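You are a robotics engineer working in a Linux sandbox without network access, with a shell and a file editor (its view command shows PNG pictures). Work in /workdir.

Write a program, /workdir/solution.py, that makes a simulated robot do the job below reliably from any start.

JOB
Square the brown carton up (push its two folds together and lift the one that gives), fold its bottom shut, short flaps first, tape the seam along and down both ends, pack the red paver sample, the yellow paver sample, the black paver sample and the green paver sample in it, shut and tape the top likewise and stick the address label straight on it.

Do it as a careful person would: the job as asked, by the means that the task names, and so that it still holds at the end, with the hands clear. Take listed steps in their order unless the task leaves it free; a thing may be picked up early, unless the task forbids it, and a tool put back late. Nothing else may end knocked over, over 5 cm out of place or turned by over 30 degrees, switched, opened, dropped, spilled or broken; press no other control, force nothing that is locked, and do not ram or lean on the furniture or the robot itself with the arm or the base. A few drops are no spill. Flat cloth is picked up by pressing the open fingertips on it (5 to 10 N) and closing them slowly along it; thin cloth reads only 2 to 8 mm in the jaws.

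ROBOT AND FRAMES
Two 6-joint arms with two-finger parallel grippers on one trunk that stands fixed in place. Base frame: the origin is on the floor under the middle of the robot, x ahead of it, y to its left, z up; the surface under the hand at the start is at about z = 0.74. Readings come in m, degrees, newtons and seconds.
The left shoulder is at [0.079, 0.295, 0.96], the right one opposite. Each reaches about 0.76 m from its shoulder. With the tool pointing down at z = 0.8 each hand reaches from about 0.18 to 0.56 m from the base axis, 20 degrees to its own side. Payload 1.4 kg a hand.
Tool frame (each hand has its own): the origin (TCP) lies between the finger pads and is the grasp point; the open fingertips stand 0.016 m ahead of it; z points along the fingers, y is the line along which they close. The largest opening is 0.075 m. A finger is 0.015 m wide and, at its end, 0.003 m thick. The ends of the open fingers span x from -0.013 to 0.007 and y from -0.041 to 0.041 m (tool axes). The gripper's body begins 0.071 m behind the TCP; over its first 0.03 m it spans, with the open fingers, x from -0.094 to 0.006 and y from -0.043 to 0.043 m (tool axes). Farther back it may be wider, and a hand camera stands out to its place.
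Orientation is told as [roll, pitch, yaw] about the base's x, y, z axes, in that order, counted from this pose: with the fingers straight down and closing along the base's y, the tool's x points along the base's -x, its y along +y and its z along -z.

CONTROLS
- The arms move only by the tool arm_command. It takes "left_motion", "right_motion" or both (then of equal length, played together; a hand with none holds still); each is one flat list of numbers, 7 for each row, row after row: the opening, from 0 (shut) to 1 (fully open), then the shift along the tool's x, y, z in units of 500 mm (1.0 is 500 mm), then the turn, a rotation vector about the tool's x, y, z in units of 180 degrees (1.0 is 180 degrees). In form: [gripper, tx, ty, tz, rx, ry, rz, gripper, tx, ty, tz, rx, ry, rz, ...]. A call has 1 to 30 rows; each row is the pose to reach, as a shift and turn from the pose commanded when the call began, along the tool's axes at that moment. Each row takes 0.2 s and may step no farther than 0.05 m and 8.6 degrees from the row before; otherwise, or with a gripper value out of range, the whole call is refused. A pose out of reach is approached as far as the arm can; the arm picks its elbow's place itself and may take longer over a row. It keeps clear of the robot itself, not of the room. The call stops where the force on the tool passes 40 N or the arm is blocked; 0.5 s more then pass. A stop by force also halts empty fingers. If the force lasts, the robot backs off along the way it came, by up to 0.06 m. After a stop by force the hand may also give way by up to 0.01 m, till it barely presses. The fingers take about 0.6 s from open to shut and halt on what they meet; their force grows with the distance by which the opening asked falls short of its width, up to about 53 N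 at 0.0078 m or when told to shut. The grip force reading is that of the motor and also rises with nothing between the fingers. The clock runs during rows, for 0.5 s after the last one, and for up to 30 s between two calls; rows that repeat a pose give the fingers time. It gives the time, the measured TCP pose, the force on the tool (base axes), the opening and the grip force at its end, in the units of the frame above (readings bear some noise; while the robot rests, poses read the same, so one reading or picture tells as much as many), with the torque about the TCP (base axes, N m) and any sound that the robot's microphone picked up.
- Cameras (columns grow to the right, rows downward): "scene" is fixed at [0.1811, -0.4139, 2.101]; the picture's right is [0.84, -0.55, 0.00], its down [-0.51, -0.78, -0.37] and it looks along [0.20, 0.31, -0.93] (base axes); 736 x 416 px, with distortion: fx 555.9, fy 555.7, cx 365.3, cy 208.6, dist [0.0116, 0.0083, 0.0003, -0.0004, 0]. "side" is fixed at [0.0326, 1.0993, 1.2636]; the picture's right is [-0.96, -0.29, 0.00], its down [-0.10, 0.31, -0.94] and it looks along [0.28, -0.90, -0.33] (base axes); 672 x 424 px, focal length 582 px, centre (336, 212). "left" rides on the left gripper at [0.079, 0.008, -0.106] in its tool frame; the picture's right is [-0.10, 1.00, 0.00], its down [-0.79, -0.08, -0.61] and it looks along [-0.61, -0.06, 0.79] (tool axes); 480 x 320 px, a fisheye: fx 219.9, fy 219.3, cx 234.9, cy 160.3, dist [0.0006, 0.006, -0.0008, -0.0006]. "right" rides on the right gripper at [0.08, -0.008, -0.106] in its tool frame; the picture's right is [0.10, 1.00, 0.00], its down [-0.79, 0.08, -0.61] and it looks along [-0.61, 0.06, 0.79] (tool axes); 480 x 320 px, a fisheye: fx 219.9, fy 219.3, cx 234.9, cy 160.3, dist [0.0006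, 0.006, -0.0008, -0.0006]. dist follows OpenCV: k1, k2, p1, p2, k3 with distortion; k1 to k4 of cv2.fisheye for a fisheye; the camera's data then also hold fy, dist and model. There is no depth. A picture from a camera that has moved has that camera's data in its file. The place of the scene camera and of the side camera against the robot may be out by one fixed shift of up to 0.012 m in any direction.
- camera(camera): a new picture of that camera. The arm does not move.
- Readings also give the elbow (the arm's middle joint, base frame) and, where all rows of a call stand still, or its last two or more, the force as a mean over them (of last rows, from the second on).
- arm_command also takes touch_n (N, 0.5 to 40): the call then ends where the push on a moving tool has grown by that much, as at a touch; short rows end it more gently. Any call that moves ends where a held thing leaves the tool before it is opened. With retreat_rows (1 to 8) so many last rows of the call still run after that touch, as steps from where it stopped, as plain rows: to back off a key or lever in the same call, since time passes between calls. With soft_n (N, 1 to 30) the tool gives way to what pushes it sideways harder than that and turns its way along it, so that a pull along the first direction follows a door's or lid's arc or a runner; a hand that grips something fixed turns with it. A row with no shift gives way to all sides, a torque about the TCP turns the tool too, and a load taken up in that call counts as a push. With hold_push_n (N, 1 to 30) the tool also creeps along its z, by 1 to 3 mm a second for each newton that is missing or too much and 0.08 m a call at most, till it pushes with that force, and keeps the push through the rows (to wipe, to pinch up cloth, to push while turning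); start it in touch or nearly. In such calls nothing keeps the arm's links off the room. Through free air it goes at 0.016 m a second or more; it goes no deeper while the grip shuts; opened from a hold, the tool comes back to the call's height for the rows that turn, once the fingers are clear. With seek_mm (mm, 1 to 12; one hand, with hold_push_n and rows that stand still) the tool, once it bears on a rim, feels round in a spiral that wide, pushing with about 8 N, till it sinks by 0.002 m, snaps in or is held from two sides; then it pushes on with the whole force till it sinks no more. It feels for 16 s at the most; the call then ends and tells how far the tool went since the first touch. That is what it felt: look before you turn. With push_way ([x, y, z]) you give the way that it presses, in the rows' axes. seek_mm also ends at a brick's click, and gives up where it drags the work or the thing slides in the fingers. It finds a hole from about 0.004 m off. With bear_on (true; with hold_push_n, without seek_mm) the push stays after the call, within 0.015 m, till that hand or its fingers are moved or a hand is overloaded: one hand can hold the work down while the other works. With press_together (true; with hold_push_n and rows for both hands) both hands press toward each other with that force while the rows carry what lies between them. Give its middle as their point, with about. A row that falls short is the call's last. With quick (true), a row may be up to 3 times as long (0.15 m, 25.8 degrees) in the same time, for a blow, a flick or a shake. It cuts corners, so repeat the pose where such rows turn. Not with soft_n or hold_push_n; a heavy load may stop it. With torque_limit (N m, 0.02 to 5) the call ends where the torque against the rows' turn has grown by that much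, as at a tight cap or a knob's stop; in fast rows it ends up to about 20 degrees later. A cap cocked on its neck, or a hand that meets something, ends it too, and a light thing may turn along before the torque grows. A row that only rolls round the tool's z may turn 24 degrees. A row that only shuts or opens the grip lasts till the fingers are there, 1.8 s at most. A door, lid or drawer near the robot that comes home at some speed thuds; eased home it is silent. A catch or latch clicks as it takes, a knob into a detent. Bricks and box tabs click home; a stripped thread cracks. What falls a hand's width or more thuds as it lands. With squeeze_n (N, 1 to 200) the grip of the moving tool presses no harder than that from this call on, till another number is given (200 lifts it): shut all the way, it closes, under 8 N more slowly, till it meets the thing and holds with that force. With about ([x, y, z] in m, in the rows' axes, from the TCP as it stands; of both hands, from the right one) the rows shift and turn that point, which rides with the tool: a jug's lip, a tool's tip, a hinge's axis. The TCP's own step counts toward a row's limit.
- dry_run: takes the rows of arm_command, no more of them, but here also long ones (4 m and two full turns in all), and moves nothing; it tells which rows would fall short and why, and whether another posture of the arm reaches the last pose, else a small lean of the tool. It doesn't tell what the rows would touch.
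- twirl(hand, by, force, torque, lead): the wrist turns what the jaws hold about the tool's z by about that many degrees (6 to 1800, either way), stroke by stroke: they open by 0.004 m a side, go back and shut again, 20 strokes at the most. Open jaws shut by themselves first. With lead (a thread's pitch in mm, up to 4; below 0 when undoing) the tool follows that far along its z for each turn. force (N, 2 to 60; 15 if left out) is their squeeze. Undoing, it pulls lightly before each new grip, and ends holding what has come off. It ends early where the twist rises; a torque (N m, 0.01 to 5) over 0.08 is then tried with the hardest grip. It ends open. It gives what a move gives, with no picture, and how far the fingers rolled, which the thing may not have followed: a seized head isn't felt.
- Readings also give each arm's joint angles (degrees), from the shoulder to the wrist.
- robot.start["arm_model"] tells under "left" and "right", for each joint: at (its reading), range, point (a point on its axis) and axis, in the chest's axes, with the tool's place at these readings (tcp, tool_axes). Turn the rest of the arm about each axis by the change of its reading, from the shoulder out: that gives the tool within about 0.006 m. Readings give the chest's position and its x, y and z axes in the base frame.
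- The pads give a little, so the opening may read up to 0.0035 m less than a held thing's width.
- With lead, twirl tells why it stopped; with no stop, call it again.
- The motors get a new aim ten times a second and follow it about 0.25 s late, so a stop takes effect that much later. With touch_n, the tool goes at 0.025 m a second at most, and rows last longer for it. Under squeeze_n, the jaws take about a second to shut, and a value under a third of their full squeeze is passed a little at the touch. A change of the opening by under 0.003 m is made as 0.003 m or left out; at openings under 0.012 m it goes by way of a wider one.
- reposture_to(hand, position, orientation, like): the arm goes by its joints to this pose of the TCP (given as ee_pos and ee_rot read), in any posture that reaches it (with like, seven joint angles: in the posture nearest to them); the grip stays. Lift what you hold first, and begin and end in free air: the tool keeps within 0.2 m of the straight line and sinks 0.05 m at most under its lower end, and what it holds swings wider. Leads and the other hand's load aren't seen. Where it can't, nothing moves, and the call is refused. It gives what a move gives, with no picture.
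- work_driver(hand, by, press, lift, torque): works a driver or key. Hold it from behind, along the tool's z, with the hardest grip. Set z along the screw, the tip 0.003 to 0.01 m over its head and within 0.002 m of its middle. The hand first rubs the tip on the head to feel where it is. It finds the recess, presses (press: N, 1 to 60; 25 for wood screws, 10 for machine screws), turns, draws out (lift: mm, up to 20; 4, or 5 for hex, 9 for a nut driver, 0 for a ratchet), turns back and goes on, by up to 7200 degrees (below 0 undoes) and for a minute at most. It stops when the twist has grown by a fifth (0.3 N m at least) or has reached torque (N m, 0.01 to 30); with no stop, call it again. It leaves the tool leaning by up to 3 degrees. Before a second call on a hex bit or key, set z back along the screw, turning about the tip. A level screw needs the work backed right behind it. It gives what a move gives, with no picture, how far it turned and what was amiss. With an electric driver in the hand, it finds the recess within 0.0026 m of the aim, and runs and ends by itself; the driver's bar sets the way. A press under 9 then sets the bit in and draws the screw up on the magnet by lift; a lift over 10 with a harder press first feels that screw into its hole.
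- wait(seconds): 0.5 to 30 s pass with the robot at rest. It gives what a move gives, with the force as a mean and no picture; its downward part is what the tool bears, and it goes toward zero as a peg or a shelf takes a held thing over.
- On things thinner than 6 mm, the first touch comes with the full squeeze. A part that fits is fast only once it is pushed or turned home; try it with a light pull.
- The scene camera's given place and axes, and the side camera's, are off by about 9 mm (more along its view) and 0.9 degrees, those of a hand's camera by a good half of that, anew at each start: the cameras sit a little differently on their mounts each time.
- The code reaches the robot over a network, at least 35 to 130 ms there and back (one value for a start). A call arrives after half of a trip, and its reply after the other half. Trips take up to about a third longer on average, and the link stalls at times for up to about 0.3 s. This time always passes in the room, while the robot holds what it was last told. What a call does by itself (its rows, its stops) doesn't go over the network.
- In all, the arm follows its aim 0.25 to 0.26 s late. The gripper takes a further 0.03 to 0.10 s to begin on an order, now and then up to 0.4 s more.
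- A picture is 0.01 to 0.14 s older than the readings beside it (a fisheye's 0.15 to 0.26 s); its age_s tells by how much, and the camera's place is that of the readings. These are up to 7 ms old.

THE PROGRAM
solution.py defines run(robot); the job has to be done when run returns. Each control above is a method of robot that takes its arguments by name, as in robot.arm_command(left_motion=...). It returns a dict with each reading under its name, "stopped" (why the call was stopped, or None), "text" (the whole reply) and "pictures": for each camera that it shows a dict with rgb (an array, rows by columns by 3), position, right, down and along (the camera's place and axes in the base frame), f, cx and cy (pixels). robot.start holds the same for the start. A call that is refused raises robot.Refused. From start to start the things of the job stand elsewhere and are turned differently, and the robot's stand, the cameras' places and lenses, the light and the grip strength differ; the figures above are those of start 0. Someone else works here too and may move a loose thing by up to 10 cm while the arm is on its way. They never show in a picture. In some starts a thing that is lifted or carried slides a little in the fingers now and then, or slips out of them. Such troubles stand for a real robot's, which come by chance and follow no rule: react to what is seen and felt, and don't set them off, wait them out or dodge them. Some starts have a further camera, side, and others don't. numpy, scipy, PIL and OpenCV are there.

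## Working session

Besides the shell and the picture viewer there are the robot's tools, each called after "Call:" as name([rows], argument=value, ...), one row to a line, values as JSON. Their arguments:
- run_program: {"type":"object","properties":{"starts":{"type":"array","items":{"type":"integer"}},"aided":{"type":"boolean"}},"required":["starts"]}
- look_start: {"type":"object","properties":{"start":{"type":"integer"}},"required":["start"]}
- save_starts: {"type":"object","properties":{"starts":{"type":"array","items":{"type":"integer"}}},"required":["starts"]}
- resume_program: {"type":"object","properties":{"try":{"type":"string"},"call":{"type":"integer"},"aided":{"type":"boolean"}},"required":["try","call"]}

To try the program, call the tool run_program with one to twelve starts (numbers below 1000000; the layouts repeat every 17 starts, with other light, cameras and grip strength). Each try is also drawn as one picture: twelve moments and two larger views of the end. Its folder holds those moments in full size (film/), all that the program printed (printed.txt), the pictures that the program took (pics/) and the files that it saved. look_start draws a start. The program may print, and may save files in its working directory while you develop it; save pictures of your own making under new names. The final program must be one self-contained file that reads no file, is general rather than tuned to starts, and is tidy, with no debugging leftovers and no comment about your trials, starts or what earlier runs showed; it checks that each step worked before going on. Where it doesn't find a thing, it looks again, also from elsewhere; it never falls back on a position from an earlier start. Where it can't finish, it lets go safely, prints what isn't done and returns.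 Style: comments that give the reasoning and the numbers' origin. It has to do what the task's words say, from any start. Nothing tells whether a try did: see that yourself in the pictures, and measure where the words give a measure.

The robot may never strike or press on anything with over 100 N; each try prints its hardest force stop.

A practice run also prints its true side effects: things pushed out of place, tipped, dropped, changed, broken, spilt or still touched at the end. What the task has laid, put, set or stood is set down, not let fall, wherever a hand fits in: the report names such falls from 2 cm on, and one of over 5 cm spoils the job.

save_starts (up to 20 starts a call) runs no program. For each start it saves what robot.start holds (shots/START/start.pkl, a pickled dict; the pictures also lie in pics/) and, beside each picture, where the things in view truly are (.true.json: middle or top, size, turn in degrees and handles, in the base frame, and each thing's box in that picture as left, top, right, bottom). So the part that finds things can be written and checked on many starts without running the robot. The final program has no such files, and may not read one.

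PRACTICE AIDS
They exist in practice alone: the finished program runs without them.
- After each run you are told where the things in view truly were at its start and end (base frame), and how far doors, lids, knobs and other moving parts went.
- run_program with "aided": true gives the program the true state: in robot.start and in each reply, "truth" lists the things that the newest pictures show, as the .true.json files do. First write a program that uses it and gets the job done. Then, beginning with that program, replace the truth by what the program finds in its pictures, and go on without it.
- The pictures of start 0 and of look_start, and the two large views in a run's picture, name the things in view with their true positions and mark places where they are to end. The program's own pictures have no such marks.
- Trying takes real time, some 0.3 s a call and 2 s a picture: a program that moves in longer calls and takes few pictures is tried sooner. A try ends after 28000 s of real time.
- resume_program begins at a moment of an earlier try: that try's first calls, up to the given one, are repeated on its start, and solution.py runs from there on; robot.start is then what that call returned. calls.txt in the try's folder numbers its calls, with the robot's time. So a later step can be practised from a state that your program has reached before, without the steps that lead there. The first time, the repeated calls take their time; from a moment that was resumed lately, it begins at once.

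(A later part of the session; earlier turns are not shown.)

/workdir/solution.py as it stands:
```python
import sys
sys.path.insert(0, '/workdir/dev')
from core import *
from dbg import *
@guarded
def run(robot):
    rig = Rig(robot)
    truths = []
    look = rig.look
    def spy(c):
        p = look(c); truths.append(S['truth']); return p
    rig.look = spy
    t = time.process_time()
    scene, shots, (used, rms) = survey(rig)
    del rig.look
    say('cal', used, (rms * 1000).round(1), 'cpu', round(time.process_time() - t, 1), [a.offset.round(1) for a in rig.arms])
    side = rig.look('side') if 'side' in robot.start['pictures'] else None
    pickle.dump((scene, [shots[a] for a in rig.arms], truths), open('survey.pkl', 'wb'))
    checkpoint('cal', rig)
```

```bash
cd /workdir; cat dev/shape.py dev/plan.py dev/flaps.py dev/t_top.py dev/xh.py dev/x_stand.py
```

```text
from core import *


def hand_balls(width):
    """The hand as balls (x, y, z, radius) in its tool frame."""
    h = width / 2
    finger = [(-0.003, 0.002, 0.012, 0.004), (-0.004, 0.003, -0.005, 0.006), (-0.002, 0.007, -0.03, 0.007), (-0.025, 0.007, -0.03, 0.007),
              (-0.004, 0.013, -0.06, 0.011), (-0.04, 0.012, -0.055, 0.011), (-0.08, 0.013, -0.07, 0.011)]
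    balls = [(x, s * (h + y), z, r) for x, y, z, r in finger for s in (-1, 1)]
    balls += [(x, y, -0.086, 0.015) for x in (-0.009, -0.044, -0.079) for y in (-0.03, 0, 0.03)]
    balls += [(-0.044, 0, -0.125, 0.033), (-0.044, 0, -0.166, 0.042), (0.083, 0, -0.112, 0.02), (0.05, 0, -0.115, 0.01), (0.02, 0, -0.115, 0.012)]
    return np.array(balls)


def placed(T, balls):
    return np.c_[T @ balls[:, :3], balls[:, 3]]


def arm_balls(kin, T, width):
    q = kin.inverse(T)
    if q is None:
        return placed(T, hand_balls(width))
    P = kin.frames(q)[1]
    links = [(*(a + t * (b - a)), 0.042) for a, b in ((P[1], P[2]), (P[2], P[3])) for t in np.linspace(0.15, 1, 6)]
    return np.r_[placed(T, hand_balls(width)), links]


GUN_BALLS = np.array([(0, 0, z, 0.013) for z in (-0.014, 0.014)] + [(-0.105 + 0.03 * np.cos(a), 0.06 + 0.03 * np.sin(a), 0, 0.03) for a in np.arange(8) * np.pi / 4]
                     + [(x, 0.033, 0, 0.018) for x in np.linspace(-0.28, -0.17, 5)] + [(-0.04, 0.018, z, 0.018) for z in (-0.012, 0.012)])


def between(a, b):
    return (np.linalg.norm(a[:, None, :3] - b[:, :3], axis=-1) - a[:, None, 3] - b[:, 3]).min()


def from_block(balls, T, half):
    d = np.abs(T.inv() @ balls[:, :3]) - half
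    return np.linalg.norm(np.maximum(d, 0), axis=1) + np.minimum(d.max(1), 0) - balls[:, 3]


def aim(azimuth, dip, roll=0.0):
    """Tool axes with the fingers pointing toward azimuth, dip degrees below the level; at roll 0 they close level and the camera is below."""
    return rot(Z, azimuth) @ rot(Y, dip - 90) @ DOWN @ rot(Z, roll)


TIP = vec(-0.003, 0, 0.014)


def tip_at(p, R):
    return Pose(np.asarray(p) - R @ TIP, R)
from shape import *

PLATFORM = (Pose((0.02, 0, 0.70)), vec(0.15, 0.6, 0.20))


def body_balls(arm, Q):
    """Centres (postures x balls x 3) and radii of the hand, its load and the two long links."""
    p, R, P, _ = arm.kin.chain(np.atleast_2d(Q) + arm.offset)
    hand = np.r_[hand_balls(arm.opening * 0.075), getattr(arm, 'carried', np.zeros((0, 4)))]
    t = np.linspace(0.15, 1, 6)[:, None]
    links = [P[:, [i]] + t * (P[:, [i + 1]] - P[:, [i]]) for i in (1, 2)]
    centres = np.concatenate([p[:, None] + hand[:, :3] @ R.transpose(0, 2, 1), *links], 1)
    return arm.base @ centres, np.r_[hand[:, 3], [0.042] * 12]


def clearance(arm, Q, blocks, other=None):
    C, r = body_balls(arm, Q)
    gap = C[..., 2] - TABLE
    for T, half in blocks:
        d = np.abs((C - T.p) @ T.R) - half
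        gap = np.minimum(gap, np.linalg.norm(np.maximum(d, 0), axis=-1) + np.minimum(d.max(-1), 0))
    if other:
        D, s = body_balls(other, other.q)
        d2 = (C * C).sum(-1)[..., None] + (D[0] * D[0]).sum(-1) - 2 * C @ D[0].T
        gap = np.minimum(gap, (np.sqrt(np.maximum(d2, 0)) - s).min(-1) - 0.02)
    return (gap - r).min(-1)


def route(arm, T, blocks, other=None, room=0.028):
    """Joint-space corners of a way to T that keeps `room` from everything, less only near its two ends."""
    q0, q1 = arm.joints_for(arm.goal), arm.joints_for(T)
    if q1 is None:
        raise Failed('the %s hand cannot reach its place' % arm.side)
    ends = np.minimum(0.7 * clearance(arm, [q0, q1], blocks, other), clearance(arm, [q0, q1], blocks, other)) - 0.002
    reach = vec(0.4, 0.45, 0.35, 0.25, 0.2, 0.1) * np.pi / 180      # metres that a degree moves the hand
    far = lambda a, b: np.linalg.norm((a - b) * reach, axis=-1)

    def free(a, b):
        Q = np.linspace(a, b, int(far(a, b) / 0.012) + 2)
        need = np.minimum(room, np.minimum(ends[0] + 0.15 * far(Q, q0), ends[1] + 0.15 * far(Q, q1)))
        return (clearance(arm, Q, blocks, other) >= need).all()

    if free(q0, q1):
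        return [q1]
    # Corners to try: the two ends lifted or drawn back, and random postures round the straight way.
    backed = [arm.joints_for(E.along(0, 0, -back).shifted(0, 0, up)) for E in (arm.goal, T) for back in (0, 0.06) for up in (0.06, 0.12, 0.2)]
    backed = [q for q in backed if q is not None]
    rng, n = np.random.default_rng(0), 900
    V = q0 + np.clip(rng.uniform(-0.3, 1.3, (n, 1)), 0, 1) * (q1 - q0) + rng.normal(0, 1, (n, 6)) * rng.choice([6, 12, 25], (n, 1))
    V = np.concatenate([np.reshape(backed, (-1, 6)), V])
    keep = (arm.kin.room(V) > 4) & (clearance(arm, V, blocks, other) > room)
    rank = (far(V, q0) + far(V, q1)) * (np.arange(len(V)) >= len(backed))
    V = V[keep][np.argsort(rank[keep])][:150]
    outs, ins = [v for v in V if free(q0, v)], [v for v in V if free(v, q1)]
    pairs = sorted(((a, b) for a in outs for b in ins), key=lambda p: far(q0, p[0]) + far(*p) + far(p[1], q1))
    for a, b in pairs[:400]:
        if free(a, b):
            return [a, b, q1] if far(a, b) else [a, q1]
    if room > 0.012:
        return route(arm, T, blocks, other, room / 2)
    raise Failed('the %s hand finds no free way' % arm.side)


def way(rig, arm, T, blocks):
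    other = rig.left if arm is rig.right else rig.right
    path = []
    for q in route(arm, T, blocks + [PLATFORM], other):
        path += arm.swing(arm.pose_of(q), start=path[-1] if path else None)
    return path[:-1] + [T]


def travel(rig, arm, T, blocks, *then, v=0.1):
    return rig.move({arm: way(rig, arm, T, blocks) + through(T, then, v)})
from plan import *

LONG, WIDE, FLAP = 0.112, 0.0766, 0.075     # half length and half width to the walls' middles; a flap's depth
SIDES = {'right': 0, 'far': 90, 'left': 180, 'near': -90}


def hinge(side, angle, H):
    """Frame on a flap's hinge, z up the flap; at angle 0 (standing) it has the box's axes."""
    turn = Pose(R=rot(Z, SIDES[side]))
    return turn @ Pose((LONG if side in ('left', 'right') else WIDE, 0, H), rot(Y, -angle)) @ turn.inv()


def on_flap(side, angle, H, radius, across, R, off=0.004):
    """Hand with its tip on the outer face of a flap, and the direction in which it pushes."""
    F, out = hinge(side, angle, H), rot(Z, SIDES[side]) @ X
    return tip_at(F @ (off * out + across * np.abs(np.cross(Z, out)) + radius * Z), R), -F.R @ out


def pinch(side, angle, H, radius=0.05):
    return hinge(side, angle, H) @ Pose((-0.06, 0, radius), aim(0, 50))


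def fork(H, tilt, rise=0.0):
    return Pose((0, -0.072, H - 0.007), rot(X, -tilt)) @ tip_at((-0.074, -0.006, rise), aim(0, 38))


def straddle(H, y=0.0, rise=0.0):
    return tip_at((-0.07, y, H + 0.008 + rise), aim(0, 45))


def on_near_flap(H, rise, y=-0.034):
    return tip_at((0.04, y, H + 0.008 + rise), aim(95, 55))
from xh import *
from flaps import *
def close(rig, B, H, blk, see):
    L, R = rig.arms
    P = lambda T, f=0 * Z: pushing(B @ T, B.R @ np.asarray(f, float), TIP)
    def F(side, a, r, w, R3, f=0, off=0.004):
        T, n = on_flap(side, a, H, r, w, R3, off); return P(T, f * n)
    L.opening, R.opening = 0.6, 0
    travel(rig, L, P(pinch('near', 0, H, 0.11)), blk, P(pinch('near', 0, H))); rig.grip(L, 0); say(state(L))
    R1, R2, R3 = aim(120, 60, 25), aim(125, 57, 12), aim(20, 58, -75)
    travel(rig, R, F('right', 0, 0.055, -0.04, R1, off=0.035), blk)
    rig.go(R, *[F('right', a, 0.055, -0.04, R1, f) for a, f in ((0, 0), (15, 2), (30, 3), (45, 3), (60, 3), (70, 3))], v=0.06); see('r75')
    rig.go(R, F('right', 45, 0.055, -0.04, R1), F('right', 25, 0.06, -0.04, R1, off=0.01), F('right', 25, 0.055, 0.035, R2, off=0.015), v=0.1)
    rig.go(R, *[F('right', a, r, 0.035, R2, f) for a, r, f in ((40, 0.05, 1), (60, 0.048, 3), (80, 0.045, 4), (103, 0.042, 6))], v=0.06); see('r99')
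    rig.grip(L, 0.3); rig.go(L, P(pinch('near', 0, H, 0.11)), v=0.12); L.opening = 0
    rig.go(L, F('left', 0, 0.11, -0.03, R3, off=0.03), F('left', 0, 0.057, -0.02, R3, off=0.02), v=0.12); see('f0', 'right')
    rig.go(L, *[F('left', a, r, -0.02, R3, f) for a, r, f in ((0, 0.057, 0), (15, 0.057, 3), (30, 0.055, 4), (50, 0.052, 4))], v=0.05); see('f50', 'right')
    rig.go(L, *[F('left', a, r, -0.02, R3, f) for a, r, f in ((70, 0.048, 4), (90, 0.044, 5), (107, 0.042, 6))], v=0.05); see('f107', 'right')
    rig.go(L, *[F('left', a, 0.045, -0.02, R3) for a in (80, 55)], F('left', 50, 0.045, -0.02, R3).shifted(0, 0, 0.07), v=0.1); L.opening = 0.45
    rig.go(L, P(fork(H, 0, 0.11)), v=0.12); see('above')
    checkpoint('above', rig)
    rig.go(L, P(fork(H, 0, 0.055)), v=0.08); rig.grip(L, 0.17)
    rig.go(L, P(fork(H, 0, 0.02), -2 * Z), P(fork(H, 0), -5 * Z), v=0.05); see('down')
    if L.at.gap(L.goal)[0] > 0.02: return False
    rig.go(L, P(fork(H, 30), -6 * Z), w=15); see('t30')
    if L.at.gap(L.goal)[0] > 0.025: return False
    rig.go(R, F('right', 80, 0.045, 0.035, R2), F('right', 80, 0.045, 0.035, R2).shifted(0, 0, 0.10), v=0.12)
    rig.go(L, P(fork(H, 48), -6 * Z), w=15)
    rig.go(R, P(on_near_flap(H, 0.085, -0.045)), P(on_near_flap(H, 0.055)), v=0.12); see('over')
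    rig.go(R, P(on_near_flap(H, 0.025), -5 * Z), v=0.04); see('press')
    rig.grip(L, 0.25)
    rig.go(L, P(fork(H, 48, 0.022)), P(fork(H, 48, 0.037)).along(0, 0, -0.07), v=0.07)
    rig.go(R, P(on_near_flap(H, 0.012), -8 * Z), P(on_near_flap(H, -0.002, -0.03), -13 * Z), v=0.04); see('n90')
    checkpoint('near', rig)
    if R.at.p[2] - R.goal.p[2] > 0.015: return False
    pin = lambda a, r=0.05, f=0: pushing(B @ pinch('far', a, H, r), -f * Z, 0 * Z)
    L.opening = 0.7
    rig.go(L, L.goal.shifted(0, 0, 0.04), pin(0, 0.12), pin(0), v=0.12); rig.grip(L, 0); say(state(L))
    if L.width < 0.001: return False
    rig.go(L, pin(10, f=3), pin(30, f=3), pin(50, f=3), pin(70, f=3), w=18); see('f70')
    if L.force[2] > 20: return False
    rig.go(L, pin(50), pin(37)); rig.grip(L, 0.3); rig.go(L, pin(37, 0.11))
    L.opening = 0.6
    st = lambda y, z, fy=0, f=0: P(straddle(H, y, z), vec(0, -fy, -f))
    rig.go(L, st(0.022, 0.085), st(0.022, 0.055), v=0.1)
    rig.go(L, st(0.018, 0.042, 1.5, 2), st(0.004, 0.025, 2.5, 6), st(0, 0.01, 1, 9), st(0, 0, 0, 12), v=0.04); see('shut')
    rig.move({R: R.line(R.goal.along(0, 0, -0.08), v=0.1), L: L.line(st(0, 0, 0, 17))}); see('alone')
    return True
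"""experiment helpers"""
from plan import *
from dbg import *
def body():
    a, b = (thing('brown carton ' + k) for k in ('left wall', 'right wall'))
    if not (a and b): return None
    a, b = a['centre'], b['centre']; d = np.subtract(b, a); c = (np.add(a, b)) / 2
    return Pose((c[0], c[1], 0.74), rot(Z, np.degrees(np.arctan2(d[1], d[0]))))
def bs():
    b = body()
    return b and '(%.3f %.3f %.0f)' % (b.p[0], b.p[1], np.degrees(np.arctan2(b.R[1, 0], b.R[0, 0])))
def arc(B, H, n, a, R3, r=0.05, w=0.0, off=0.005, f=0.0):
    d = 0.11 if n % 180 == 0 else 0.075
    P = Pose(R=rot(Z, n)) @ Pose((d, 0, H), rot(Y, -a))
    return pushing(B @ tip_at(P @ vec(off, w, r), R3), B.R @ P.R @ vec(-f, 0, 0), TIP)
def rel(B, a):
    return f"{a.side[0]} tip{(B.inv() @ (a.at @ TIP) * 1000).round()} err{(B.R.T @ (a.at.p - a.goal.p) * 1000).round()} F{(B.R.T @ a.force).round()}"
def flap(n, a, H):
    d = 0.11 if n % 180 == 0 else 0.075
    return Pose(R=rot(Z, n)) @ Pose((d, 0, H), rot(Y, -a)) @ Pose(R=rot(Z, -n))
GRIP_B = Pose((-0.178, 0.033, -0.004), rot(Y, -20) @ rot(Z, 180) @ DOWN)
GUN_UP = np.column_stack([-Z, X, -Y])
def gun_at(B, x, z, lean, fx=0, fz=0, y=0, grip=GRIP_B):
    return pushing(B @ Pose((x, y, z), rot(Y, -lean) @ GUN_UP) @ grip, B.R @ vec(fx, 0, fz), grip.inv().p)
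def gun_rel(B, R, grip=GRIP_B):
    G = B.inv() @ R.at @ grip.inv(); w = np.degrees(rotvec(G.R @ GUN_UP.T))
    return f"roller{(G.p * 1000).round()} lean {-w[1]:.0f} roll {w[0]:.0f} yaw {w[2]:.0f} F{(B.R.T @ R.force).round()}"
def extra():
    return [{k: v for k, v in t.items() if k != 'box'} for t in S['truth'] or [] if 'tape' in t['name'] or 'strip' in t['name']]
import sys
sys.path.insert(0, '/workdir/dev')
from shape import *
from dbg import *
def pose():
    t = {k: thing('brown carton ' + k) for k in ('left wall', 'right wall', 'back wall', 'left top flap', 'left bottom flap')}
    return ' '.join(f"{''.join(w[0] for w in k.split())}{v['centre']}" for k, v in t.items() if v), angles()
@guarded
def run(robot):
    rig = restore('016_start9', 'sq', robot); L, R = rig.arms
    B0 = Pose((0.413, -0.074, 0.74), rot(Z, -84)).along(0.011, 0, 0)
    B1 = Pose((0.43, -0.11, 0.74), rot(Z, -60))
    def hand(ph, pitch, bend=None, lift=0.0):
        a = np.radians(ph); bend = pitch - ph if bend is None else bend
        B = B0.toward(B1, ph / 90).shifted(0, 0, 0.077 * np.cos(a) + 0.123 * np.sin(a) + lift)
        p = rot(X, -ph) @ (vec(-0.035, -0.048, 0.075) + rot(X, -bend) @ vec(0, -0.055, 0))
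        return B @ Pose(p, rot(X, -pitch) @ rot(Z, -50) @ aim(90, 0, 90))
    L.opening = 0.8
    T = hand(0, 30, 0, 0.008)
    rig.jump(L, T.along(0, 0, -0.07).shifted(0, 0, 0.03)); rig.go(L, T.along(0, 0, -0.06), T, v=0.1); say(state(L))
    snap(rig, 'in', 'side', 'left')
    L.opening = 0.3; rig.go(L, hand(0, 30, 18), v=0.05)
    L.opening = 0; rig.go(L, hand(0, 30), v=0.03); say(state(L))
    snap(rig, 'grip', 'side', 'left'); say(pose())
    rig.go(L, hand(15, 42), hand(30, 55, lift=0.005), hand(45, 66, lift=0.01), hand(60, 77, lift=0.01), v=0.1); say(state(L))
    snap(rig, 'mid', 'side', 'left'); say(pose())
    rig.go(L, hand(75, 88, lift=0.015), hand(90, 97, lift=0.025), hand(90, 90, lift=0), v=0.08); say(state(L))
    snap(rig, 'down', 'side', 'left'); say(pose())
    rig.grip(L, 0.4); rig.go(L, L.goal.along(0, 0, -0.08))
    snap(rig, 'free', 'left'); say(pose())
    rig.park(); snap(rig, 'stood'); say(carton())
    checkpoint('stood', rig)
```

```bash
cd /workdir; cat dev/dbg.py dev/fake.py dev/mont.py dev/an_lay.py; echo ----; cat runs/016_start9/solution.py; echo -----; cat runs/015_start9/solution.py; echo; echo ----; cat runs/026_start9/solution.py
```

```text
"""Development helpers: logging, picture saving, checkpoints."""
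import pickle, time, os, traceback
import cv2, numpy as np
np.set_printoptions(precision=3, suppress=True, linewidth=200)
S = dict(n=0, t=0.0, truth=None, t0=time.time(), npic=0, tag='')
def say(*a):
    with open('log.txt', 'a') as f: print(f"[{S['n']}|{S['t']:.0f}]", *a, file=f)
class Spy:
    def __init__(self, robot):
        self._r = robot; self.start = robot.start; self.Refused = robot.Refused; S['truth'] = robot.start.get('truth')
    def __getattr__(self, name):
        def f(**kw):
            r = getattr(self._r, name)(**kw); S['n'] += 1
            S['t'] = r.get('time_s', S['t']); S['truth'] = r.get('truth', S['truth']); S['last'] = r
            odd = [f'{k}: {v}' for k, v in r.items() if k not in ('text', 'truth', 'pictures', 'time_s', 'taken') and not any(w in k for w in ('mean force', 'stops so far', 'stopped in', '_ee_', '_ft_', '_grip_w', '_grasp_f', 'joint', 'elbow', 'chest')) and v]
            if odd: say('ODD', name, odd)
            with open('trace.txt', 'a') as g: print(S['n'], name, {k: v for k, v in kw.items() if 'motion' not in k}, r['text'].replace('\n', '; '), file=g)
            for c, p in r.get('pictures', {}).items():
                n = f"p{S['n']:03d}_{S['tag']}_{c}"
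                cv2.imwrite(n + '.png', p['rgb'][..., ::-1])
                pickle.dump(({k: v for k, v in p.items() if k != 'rgb'}, S['truth']), open(n + '.pk', 'wb'))
            return r
        return f
def snap(rig, tag, *cams):
    S['tag'] = tag
    out = [rig.look(c) for c in cams or ('scene', 'side')]
    S['tag'] = ''
    return out
def thing(name):
    t = [t for t in S['truth'] or [] if t['name'] == name]
    return t[0] if t else None
def angles():
    return ' '.join(f"{''.join(w[0] for w in t['name'].split()[2:])if 'back b' not in t['name'] else 'Kbf'}={t['now']:.0f}".replace('btf', 'Ktf') for t in sorted(S['truth'] or [], key=lambda t: t['name'][-8:]) if 'now' in t)
def carton():
    t = thing('brown carton'); i = thing('brown carton inside')
    return f"carton {t and (t['centre'], t['yaw'], t['tilt'])} in {i and (i.get('top', i.get('centre')), i['yaw'])} | {angles()}"
def state(a):
    return f"{a.side[0]} at{a.at} err{((a.at.p - a.goal.p) * 1000).round(1)} {a.at.gap(a.goal)[1]:.1f}d F{a.force.round(0)} w{a.width * 1000:.1f}"
def checkpoint(name, obj):
    rig = obj if hasattr(obj, 'robot') else obj.rig
    r, rig.robot = rig.robot, None
    pickle.dump((S['n'], obj), open(f'ck_{name}.pkl', 'wb')); rig.robot = r
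    say('checkpoint', name, 'call', S['n'], 'real', round(time.time() - S['t0']))
def restore(run, name, robot):
    S['n'], obj = pickle.load(open(f'/workdir/runs/{run}/ck_{name}.pkl', 'rb'))
    rig = obj if hasattr(obj, 'robot') else obj.rig
    rig.robot = robot; S['obj'] = obj
    return obj
def guarded(f):
    def run(robot):
        try: f(Spy(robot))
        except Exception:
            say(traceback.format_exc()[-900:]); print(traceback.format_exc()[-200:])
            if 'obj' in S: checkpoint('crash', S['obj'])
        say('end real', round(time.time() - S['t0']))
    return run
def cam_pose(arm, eye, target, free=lambda T: True):
    """A reachable hand pose whose camera sits at eye and sees target in the upper middle of its picture."""
    from kin import Pose, unit, rot, X, Z
    best = None
    z = unit(np.asarray(target) - eye)
    x0 = unit(np.cross(z, Z + 0.01 * X))
    for a in range(0, 360, 10):
        x = rot(z, a) @ x0
        for tilt in (10, 20):
            C = Pose(eye, np.column_stack([x, np.cross(z, x), z])).turned(x, -tilt)
            T = C @ arm.mount.inv()
            if arm.margin(T) > 2 and free(T):
                s = min(arm.margin(T), 10) - abs(arm.joints_for(T)[5]) * 0.02
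                if best is None or s > best[0]: best = s, T

def torques(a):
    """Joint deflection (deg) and joint torque from the reported wrench."""
    q = a.kin.inverse(a.cmd)
    return (a.q - q), a.kin.jacobian(a.q).T @ np.r_[a.force, a.torque]

def wall():
    t = [t['now'] if 'back wall' not in t['name'] else 180 - t['now'] for t in S['truth'] if 'wall' in t['name'] and 'now' in t]
    c = thing('brown carton')
    return t and round(t[0], 1), c and (c['centre'], c['yaw'], c['tilt'])
def truth_blocks(T=None):
    from kin import Pose, rot, Z
    return [(t['name'], Pose(t['centre'], rot(Z, t['yaw'])), np.array(t['size']) / 2) for t in T or S['truth'] if 'size' in t and 'centre' in t and 'carton' not in t['name']]
def clear(arm, T, blocks):
    from shape import arm_balls, from_block
    b = arm_balls(arm.kin, T, arm.opening * 0.075)
    return min((round(float(from_block(b, P, h).min()), 3), n) for n, P, h in blocks), int(arm.margin(T))
"""A robot that follows its commands perfectly: catches crashes, bad margins and arm-to-arm clashes before a real run."""
import sys, os, pickle, importlib.util; sys.path.insert(0, '/workdir/dev')
from plan import *
import dbg
class Fake:
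    class Refused(Exception): pass
    def __init__(self, start=None):
        self.start = start or {}; self.t = 0; self.T = {}; self.w = {'left': 0.075, 'right': 0.075}; self.rig = None; self.log = []
        self.kin = {s: Kinematics(s) for s in ('left', 'right')}
        self.pic = pickle.load(open('/workdir/shots/9/start.pkl', 'rb'))['pictures']
        if start:
            for s in self.kin: self.T[s] = Pose(start[s + '_ee_pos'], rpy_to_R(start[s + '_ee_rot']))
    def reply(self, **kw):
        r = dict(stopped=None, text='', time_s=self.t, truth=[], **kw)
        for s, T in self.T.items():
            q = self.kin[s].inverse(T); q = np.zeros(6) if q is None else q
            r.update({s + '_ee_pos': T.p, s + '_ee_rot': R_to_rpy(T.R), s + '_joint angles': np.insert(q, 2, 0), s + '_ft_force': [0, 0, 0], s + '_ft_torque': [0, 0, 0], s + '_grip_width': max(self.w[s], 0.0026), s + '_grasp_force': 0})
        return r
    def sync(self):
        obj = dbg.S.get('obj'); self.rig = obj if hasattr(obj, 'arms') else getattr(obj, 'rig', self.rig)
        if not self.T: self.T = {a.side: a.cmd for a in self.rig.arms}
    def arm_command(self, **kw):
        self.sync(); rows = {}
        for s in self.kin:
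            if s + '_motion' in kw:
                m = np.reshape(kw[s + '_motion'], (-1, 7)); rows[s] = [self.T[s] @ Pose(r[1:4] * 0.5, from_rotvec(r[4:] * np.pi)) for r in m]
                self.w[s] = m[-1, 0] * 0.075
        n = len(m); mg = {s: int(min(self.kin[s].margin(T) for T in p)) for s, p in rows.items()}; gap = 1
        for i in range(n):
            for s in rows: self.T[s] = rows[s][i]
            if self.rig and i % 2 == 0:
                b = [body_balls(a, self.kin[a.side].inverse(self.T[a.side])) for a in self.rig.arms if self.kin[a.side].inverse(self.T[a.side]) is not None]
                if len(b) == 2: gap = min(gap, between(*[np.c_[C[0], r] for C, r in b]))
        self.t += 0.2 * n + 0.6
        f = sys._getframe(1)
        while f and os.path.basename(f.f_code.co_filename) in ('core.py', 'plan.py', 'dbg.py', 'fake.py'): f = f.f_back
        self.log.append((f'{f.f_code.co_name}:{f.f_lineno}', mg, round(float(gap), 3), round(self.t)))
        return self.reply()
    def camera(self, camera): self.sync(); return self.reply(pictures={camera: self.pic.get(camera, self.pic['scene'])})
    def wait(self, seconds): self.t += seconds; return self.reply()
    def reposture_to(self, hand, position, orientation): self.T[hand] = Pose(position, rpy_to_R(orientation)); return self.reply()
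if __name__ == '__main__':
    os.makedirs('/tmp/fake', exist_ok=True); os.chdir('/tmp/fake'); os.system('rm -f /tmp/fake/*')
    spec = importlib.util.spec_from_file_location('sol', '/workdir/solution.py'); m = importlib.util.module_from_spec(spec); spec.loader.exec_module(m)
    f = Fake(); m.run(f)
    print([l for l in f.log if min(l[1].values()) < 12 or l[2] < 0.03], 'calls', len(f.log), 't', round(f.t))
    print(os.popen('grep -A14 Traceback log.txt').read())
#!/usr/bin/env python3
"""mont.py out cols scale files... (file may be name:x0,y0,x1,y1)"""
import sys, cv2, numpy as np, os
out, cols, sc = sys.argv[1], int(sys.argv[2]), float(sys.argv[3])
ims = []
import glob
for f in [g + ':' + a.partition(':')[2] for a in sys.argv[4:] for g in sorted(glob.glob(a.partition(':')[0]))]:
    n, _, c = f.partition(':')
    a = cv2.imread(n)
    if c:
        x0, y0, x1, y1 = map(int, c.split(',')); a = a[y0:y1, x0:x1]
    a = cv2.resize(a, None, fx=sc, fy=sc, interpolation=cv2.INTER_CUBIC if sc > 1 else cv2.INTER_AREA)
    cv2.putText(a, os.path.basename(n)[:-4], (3, 13), cv2.FONT_HERSHEY_SIMPLEX, 0.45, (0, 255, 255), 1, cv2.LINE_AA)
    ims.append(a)
H = max(i.shape[0] for i in ims); W = max(i.shape[1] for i in ims)
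rows = -(-len(ims) // cols)
m = np.zeros((H * rows, W * cols, 3), np.uint8)
for j, i in enumerate(ims):
    m[(j // cols) * H:(j // cols) * H + i.shape[0], (j % cols) * W:(j % cols) * W + i.shape[1]] = i
cv2.imwrite(out, m)
import sys; sys.path.insert(0,'/workdir/dev')
from kin import *
import json, glob, pickle, cv2
def things(s):
    out=[]
    def add(L):
        for t in L:
            if 'size' in t and 'centre' in t and not any(o['name']==t['name'] and np.linalg.norm(np.subtract(o['centre'],t['centre']))<0.02 for o in out): out.append(t)
    for f in glob.glob(f'/workdir/shots/{s}/pics/*.true.json'):
        t=json.load(open(f)); add(t if isinstance(t,list) else t['things'])
    for f in glob.glob(f'/workdir/runs/00[45]_start{s}/log.pkl'):
        for e in pickle.load(open(f,'rb')): add(e['truth'])
    return out
if __name__=='__main__':
  tiles=[]
  for s in range(17):
    im=np.full((260,440,3),255,np.uint8)
    px=lambda p:(int((0.5-p[1])*340),int((0.9-p[0])*340))
    for x in np.arange(0.2,0.9,0.1): cv2.line(im,px((x,1)),px((x,-1)),(225,225,225))
    for y in np.arange(-0.7,0.5,0.1): cv2.line(im,px((0,y)),px((1,y)),(225,225,225) if abs(y)>0.01 else (150,150,150))
    cv2.line(im,px((0.4,1)),px((0.4,-1)),(150,150,150))
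    for t in things(s):
        R=rot(Z,t['yaw']); c=np.array(t['centre']); sz=np.array(t['size'])
        if t['name']=='brown carton': c=c+R[:,0]*0.075; sz=vec(0.37,0.248,0)
        P=[px(c+R@(sz*[a,b,0]/2)) for a,b in ((1,1),(1,-1),(-1,-1),(-1,1))]
        col={'brown carton':(0,120,200),'paver sample':(0,0,255),'label feeder':(0,0,0),'address label':(255,0,0),'red tape gun':(0,160,0)}.get(t['name'],(128,128,128))
        cv2.polylines(im,[np.array(P)],True,col)
        if t['name']=='brown carton': cv2.line(im,P[2],P[3],col,3)
        if col==(128,128,128): cv2.putText(im,t['name'][:8],px(c),0,0.3,col)
    cv2.putText(im,str(s),(5,20),0,0.6,(0,0,0)); cv2.rectangle(im,(0,0),(439,259),(0,0,0)); tiles.append(im)
  tiles+= [tiles[0]*0]*3
  cv2.imwrite('/workdir/v/a.png',np.vstack([np.hstack(tiles[i:i+4]) for i in range(0,20,4)]))
----
import sys
sys.path.insert(0, '/workdir/dev')
from shape import *
from dbg import *
@guarded
def run(robot):
    rig = restore('015_start9', 'slid', robot); L, R = rig.arms
    F = Pose((0.414, -0.094, 0.74), rot(Z, -76))
    RL = Pose(R=aim(0, 52, -90)); RR = Pose(R=aim(90, 68, 0))
    L.opening = R.opening = 0
    l = lambda s, h, f=0: pushing(F @ tip_at(vec(-0.11 + s, 0, h), RL.R), F.R @ vec(f, 0, -(2 + 0.1 * f if f else 0)), TIP)
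    r = lambda s, h, f=0: pushing(F @ tip_at(vec(0.26 + s, 0, h), RR.R), F.R @ vec(-f, 0, 0), TIP)
    tip = lambda a: (F.inv() @ (a.at @ TIP) * 1000).round(1)
    say(L.margin(l(-0.02, 0.1)), R.margin(r(0.02, 0.06)))
    rig.move({L: L.swing(l(-0.025, 0.1)), R: R.swing(r(0.025, 0.06))})
    rig.move({L: L.line(l(-0.025, 0.002), v=0.1), R: R.line(r(0.025, 0.003), v=0.1)}); say(state(L), state(R))
    rig.move({L: L.line(l(-0.004, 0.002), l(-0.004, 0.002, 3), v=0.04), R: R.line(r(0.005, 0.003), r(0.005, 0.003, 3), v=0.04)}); say(tip(L), tip(R))
    F0, F1 = F, Pose((0.41, -0.09, 0.74), rot(Z, -85)); pl, pr = [], []
    for F in steps(F0, F1, 0.05, 8):
        pl.append(l(-0.004, 0.003, 3)); pr.append(r(0.005, 0.004, 3))
    rig.move({L: pl, R: pr}); say(tip(L), tip(R))
    for f, up in ((8, 0.018), (24, 0.018)):
        rig.move({L: L.line(l(-0.004, 0.002, f), v=0.04), R: R.line(r(0.005, up, f), v=0.04)})
        say(f, up, tip(L), tip(R), L.force, R.force)
    snap(rig, 'pop', 'right'); say(wall())
    arc = lambda th, f: r(0.005 - 0.15 * (1 - np.cos(np.radians(th))), 0.15 * np.sin(np.radians(th)) - 0.002, f)
    for th, f in ((15, 12), (30, 5), (50, 3), (70, 2), (90, 2)):
        rig.move({L: L.line(l(-0.004, 0.002, f), v=0.04), R: R.line(arc(th - 10, f + 2), arc(th, f), v=0.06)})
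        snap(rig, 'arc', 'right'); say(th, f, tip(L), tip(R), (R.at.p - R.goal.p).round(4), L.force, R.force, wall())
    rig.go(R, arc(70, 0), arc(50, 0), arc(35, 0), arc(35, 0).shifted(0, -0.03, 0.03), v=0.08)
    snap(rig, 'free', 'right', 'side', 'scene'); say(wall())
    checkpoint('pop', rig)
    th0 = wall()[0] if wall()[0] else 46
    R.opening = 0.8; RV = rot(Y, 18) @ aim(90, 68, 0)
    def vee(th, f=0, out=0.0, up=0.0):
        t = np.radians(th); corner = vec(0.11 + 0.15 * np.cos(t) + 0.003 + out, 0, 0.008 + 0.15 * np.sin(t) + up)
        a = vec(-0.003, 0.031, 0.015); a = a if (RV @ a)[0] < 0 else a * [1, -1, 1]
        return pushing(F @ Pose(corner - vec(0.06, 0, 0) - RV @ a, RV), F.R @ vec(-1.5 if f else 0, 0, -f), TIP)
    rig.go(R, R.goal.shifted(0, 0, 0.06)); rig.go(R, vee(th0, 0, 0.02, 0.05), vee(th0, 0, 0.02, 0.004), vee(th0, 0, 0, 0.004), v=0.08)
    rig.go(R, *[vee(t, 0, 0, 0.002) for t in np.linspace(th0, 88, 6)], vee(92, 6), v=0.06); snap(rig, 'vee', 'side', 'right'); say(state(R), wall())
    rig.go(L, l(-0.03, 0.004), l(-0.12, 0.15))
    for th in (105, 120, 135):
        rig.go(R, vee(th - 7, 4), vee(th, 3), v=0.05); snap(rig, 'over', 'right'); say(th, state(R), wall())
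    snap(rig, 'over', 'side')
    rig.go(R, vee(120, 1), vee(105, 1), vee(90, 0, 0, 0.003), vee(85, 0, 0.02, 0.04), v=0.06)
    snap(rig, 'free', 'right', 'side'); say(wall()); rig.park(); snap(rig, 'free', 'scene'); say(carton())
    checkpoint('sq', rig)
-----
import sys
sys.path.insert(0, '/workdir/dev')
from shape import *
from dbg import *
@guarded
def run(robot):
    rig = restore('011_start9', 'slid', robot); L, R = rig.arms
    psi = -90; F = Pose((0.405, -0.09, 0.74), rot(Z, psi)); u = F.R[:, 0]
    blocks = truth_blocks(pickle.load(open('/workdir/runs/011_start9/p044_slid_scene.pk', 'rb'))[1])
    F0 = Pose((0.416, -0.096, 0.74), rot(Z, -76)); H = Pose((0.085, 0, 0.012 + 0.015), rot(Z, 90) @ DOWN)
    rig.go(R, F0 @ H, v=0.08); say(state(R)); rig.go(R, pushing(F0 @ H, -8 * Z, TIP)); say(state(R)); rig.go(R, pushing(F @ H, -8 * Z, TIP), v=0.06, w=15); say(state(R)); rig.go(R, F @ H, (F @ H).shifted(0, 0, 0.1), v=0.08)
    snap(rig, 'slid', 'scene'); t = thing('brown carton inside'); t['centre'] = t['top'] + rot(Z, t['yaw']) @ Y * 0.042; say(t); checkpoint('slid', rig)
    psi = t['yaw']; F = Pose((*t['centre'][:2], 0.74), rot(Z, psi)); u = F.R[:, 0]
    RL, RR = aim(psi, 52, -90), aim(psi + 180, 55, 90)
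    L.opening = R.opening = 0
    l = lambda s, h, f=0: pushing(tip_at(F @ vec(-0.11 + s, 0, h), RL), f * u - (3 + 0.1 * f if f else 0) * Z, TIP)
    r = lambda s, h, f=0: pushing(tip_at(F @ vec(0.26 + s, 0, h), RR), -f * u, TIP)
    say(clear(L, l(-0.025, 0.002), blocks), clear(R, r(0.02, 0.002), blocks))
    rig.move({L: L.swing(l(-0.025, 0.12)), R: R.swing(r(0.02, 0.06))})
    rig.move({L: L.line(l(-0.025, 0.002), v=0.1), R: R.line(r(0.025, 0.006), v=0.1)}); say(state(L), state(R))
    tip = lambda a: (F.inv() @ (a.at @ TIP) * 1000).round(1)
    for dip, h in ((90, 0.003), (55, 0.006), (55, 0.009), (75, 0.003)):
        RR = aim(psi + 180, dip, 90)
        rig.go(R, r(0.015, h)); rig.trim(R); R.bias *= 0
        rig.move({L: L.line(l(-0.004, 0.002), l(-0.004, 0.002, 4), v=0.04), R: R.line(r(0.004, h), r(0.004, h, 4), v=0.04)}); say('h', dip, h, tip(L), tip(R), L.force, R.force)
        for f, up in ((8, 0.015), (14, 0.015), (20, 0.015), (26, 0.015)):
            rig.move({L: L.line(l(-0.004, 0.002, f), v=0.04), R: R.line(r(0.004, h + up, f), v=0.04)})
            snap(rig, 'pop', 'right'); say(f, up, tip(L), tip(R), L.force, R.force, round(L.at.gap(L.goal)[1], 1), round(R.at.gap(R.goal)[1], 1), wall())
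            if wall()[0] > 4 or tip(R)[0] - tip(L)[0] < 350: break
        rig.move({L: L.line(l(-0.004, 0.002, 1), l(-0.015, 0.002), v=0.04), R: R.line(r(0.004, h, 1), r(0.015, h), v=0.04)})
        snap(rig, 'pop', 'right'); say('rest', wall())

----
import sys
sys.path.insert(0, '/workdir/dev')
from shape import *
from dbg import *
def body():
    a, b = (thing('brown carton ' + k) for k in ('left wall', 'right wall'))
    if not (a and b): return None
    a, b = a['centre'], b['centre']; d = np.subtract(b, a); c = (np.add(a, b)) / 2
    return Pose((c[0], c[1], 0.74), rot(Z, np.degrees(np.arctan2(d[1], d[0]))))
@guarded
def run(robot):
    rig = restore('016_start9', 'pop', robot); L, R = rig.arms
    F = Pose((0.41, -0.09, 0.74), rot(Z, -85)); th0 = 32
    l = lambda s, h, f=0: pushing(F @ tip_at(vec(-0.11 + s, 0, h), aim(0, 52, -90)), F.R @ vec(f, 0, -(2 + 0.1 * f if f else 0)), TIP)
    R.opening = 0.8; RV = rot(Y, 18) @ aim(90, 68, 0)
    def vee(th, f=0, out=0.0, up=0.0):
        t = np.radians(th); corner = vec(0.11 + 0.15 * np.cos(t) + 0.003 + out, 0, 0.008 + 0.15 * np.sin(t) + up)
        a = vec(-0.003, 0.031, 0.015); a = a if (RV @ a)[0] < 0 else a * [1, -1, 1]
        return pushing(F @ Pose(corner - vec(0.06, 0, 0) - RV @ a, RV), F.R @ vec(-1.5 if f else 0, 0, -f), TIP)
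    rig.go(R, R.goal.shifted(0, 0, 0.06)); rig.go(R, vee(th0, 0, 0.02, 0.05), vee(th0, 0, 0.02, 0.004), vee(th0, 0, 0, 0.004), v=0.08)
    rig.go(R, *[vee(t, 0, 0, 0.002) for t in np.linspace(th0, 88, 6)], vee(92, 6), v=0.08)
    rig.go(L, l(-0.03, 0.004), l(-0.16, 0.17))
    rig.go(R, *[vee(t, 3) for t in np.linspace(100, 148, 6)], v=0.07); snap(rig, 'over', 'right'); say(state(R), wall())
    rig.go(R, vee(135, 1), vee(120, 1), vee(105, 1), vee(92, 0, 0, 0.003), vee(88, 0, 0.02, 0.04), v=0.08)
    rig.jump(R, R.pose_of(vec(-20, -10, 80, 70, 90, 0)))
    snap(rig, 'free', 'left'); say(wall())
    c = thing('brown carton')
    B0 = Pose((*c['centre'][:2], 0.74), rot(Z, c['yaw'])).along(0.075 * np.cos(np.radians(wall()[0])), 0, 0) if c else Pose((0.413, -0.074, 0.74), rot(Z, -84))
    B1 = Pose((0.43, -0.11, 0.74), rot(Z, -60))
    def hand(ph, pitch, bend=None, lift=0.0):
        a = np.radians(ph); bend = pitch - ph if bend is None else bend
        B = B0.toward(B1, ph / 90).shifted(0, 0, 0.077 * np.cos(a) + 0.123 * np.sin(a) + lift)
        p = rot(X, -ph) @ (vec(-0.035, -0.048, 0.075) + rot(X, -bend) @ vec(0, -0.055, 0))
        return B @ Pose(p, rot(X, -pitch) @ rot(Z, -50) @ aim(90, 0, 90))
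    L.opening = 0.8
    T = hand(0, 30, 0, 0.008)
    rig.jump(L, T.along(0, 0, -0.07).shifted(0, 0, 0.03)); rig.go(L, T.along(0, 0, -0.06), T, v=0.1)
    L.opening = 0.3; rig.go(L, hand(0, 30, 18), v=0.05)
    L.opening = 0; rig.go(L, hand(0, 30), v=0.03)
    rig.go(L, hand(15, 42), hand(30, 55, lift=0.005), hand(45, 66, lift=0.01), hand(60, 77, lift=0.01), hand(75, 88, lift=0.015), hand(90, 97, lift=0.025), hand(90, 90, lift=0.008), v=0.1); say(state(L))
    snap(rig, 'down', 'left'); B = body(); say(B, angles())
    checkpoint('stood', rig)
    H = 0.171
    def arc(n, a, R3, r=0.052, w=0.0, off=0.005, f=0.0):
        d = 0.11 if n % 180 == 0 else 0.075
        P = Pose(R=rot(Z, n)) @ Pose((d, 0, H), rot(Y, -a))
        return pushing(B @ tip_at(P @ vec(off, w, r), R3), B.R @ P.R @ vec(-f, 0, 0), TIP)
    def short(arm, n, R0, R1):
        mix = lambda a: Pose(R=R0).toward(Pose(R=R1), np.clip((a - 60) / 60, 0, 1)).R
        arm.opening = 0
        rig.jump(arm, arc(n, 0, R0, 0.10, off=0.035)); rig.go(arm, arc(n, 0, R0, off=0.03), v=0.1)
        rig.go(arm, *[arc(n, a, mix(a), f=min(a, 60) / 20) for a in range(0, 141, 14)], v=0.06); say(state(arm))
        snap(rig, 'deep', arm.side, 'side'); say(angles(), body())
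        rig.go(arm, *[arc(n, a, mix(a)) for a in (120, 100, 80)], arc(n, 70, R0).shifted(0, 0, 0.09), v=0.1)
        snap(rig, 'free', arm.side); say(angles(), body())
    short(R, 0, aim(105, 65, -15), aim(120, 75, -30))
    G = B @ Pose((0.04, -0.075, H + 0.055), rot(X, 12) @ aim(0, 85, 0))
    R.opening = 0.5; rig.go(R, G.along(0, 0, -0.05)); rig.go(R, G, v=0.1); rig.grip(R, 0); say(state(R))
    rig.grip(L, 0.4); rig.go(L, L.goal.along(0, 0, -0.07))
    short(L, 180, aim(0, 55, 0), aim(15, 66, 15))
    snap(rig, 'shorts', 'side', 'scene')
    checkpoint('shorts', rig)
```

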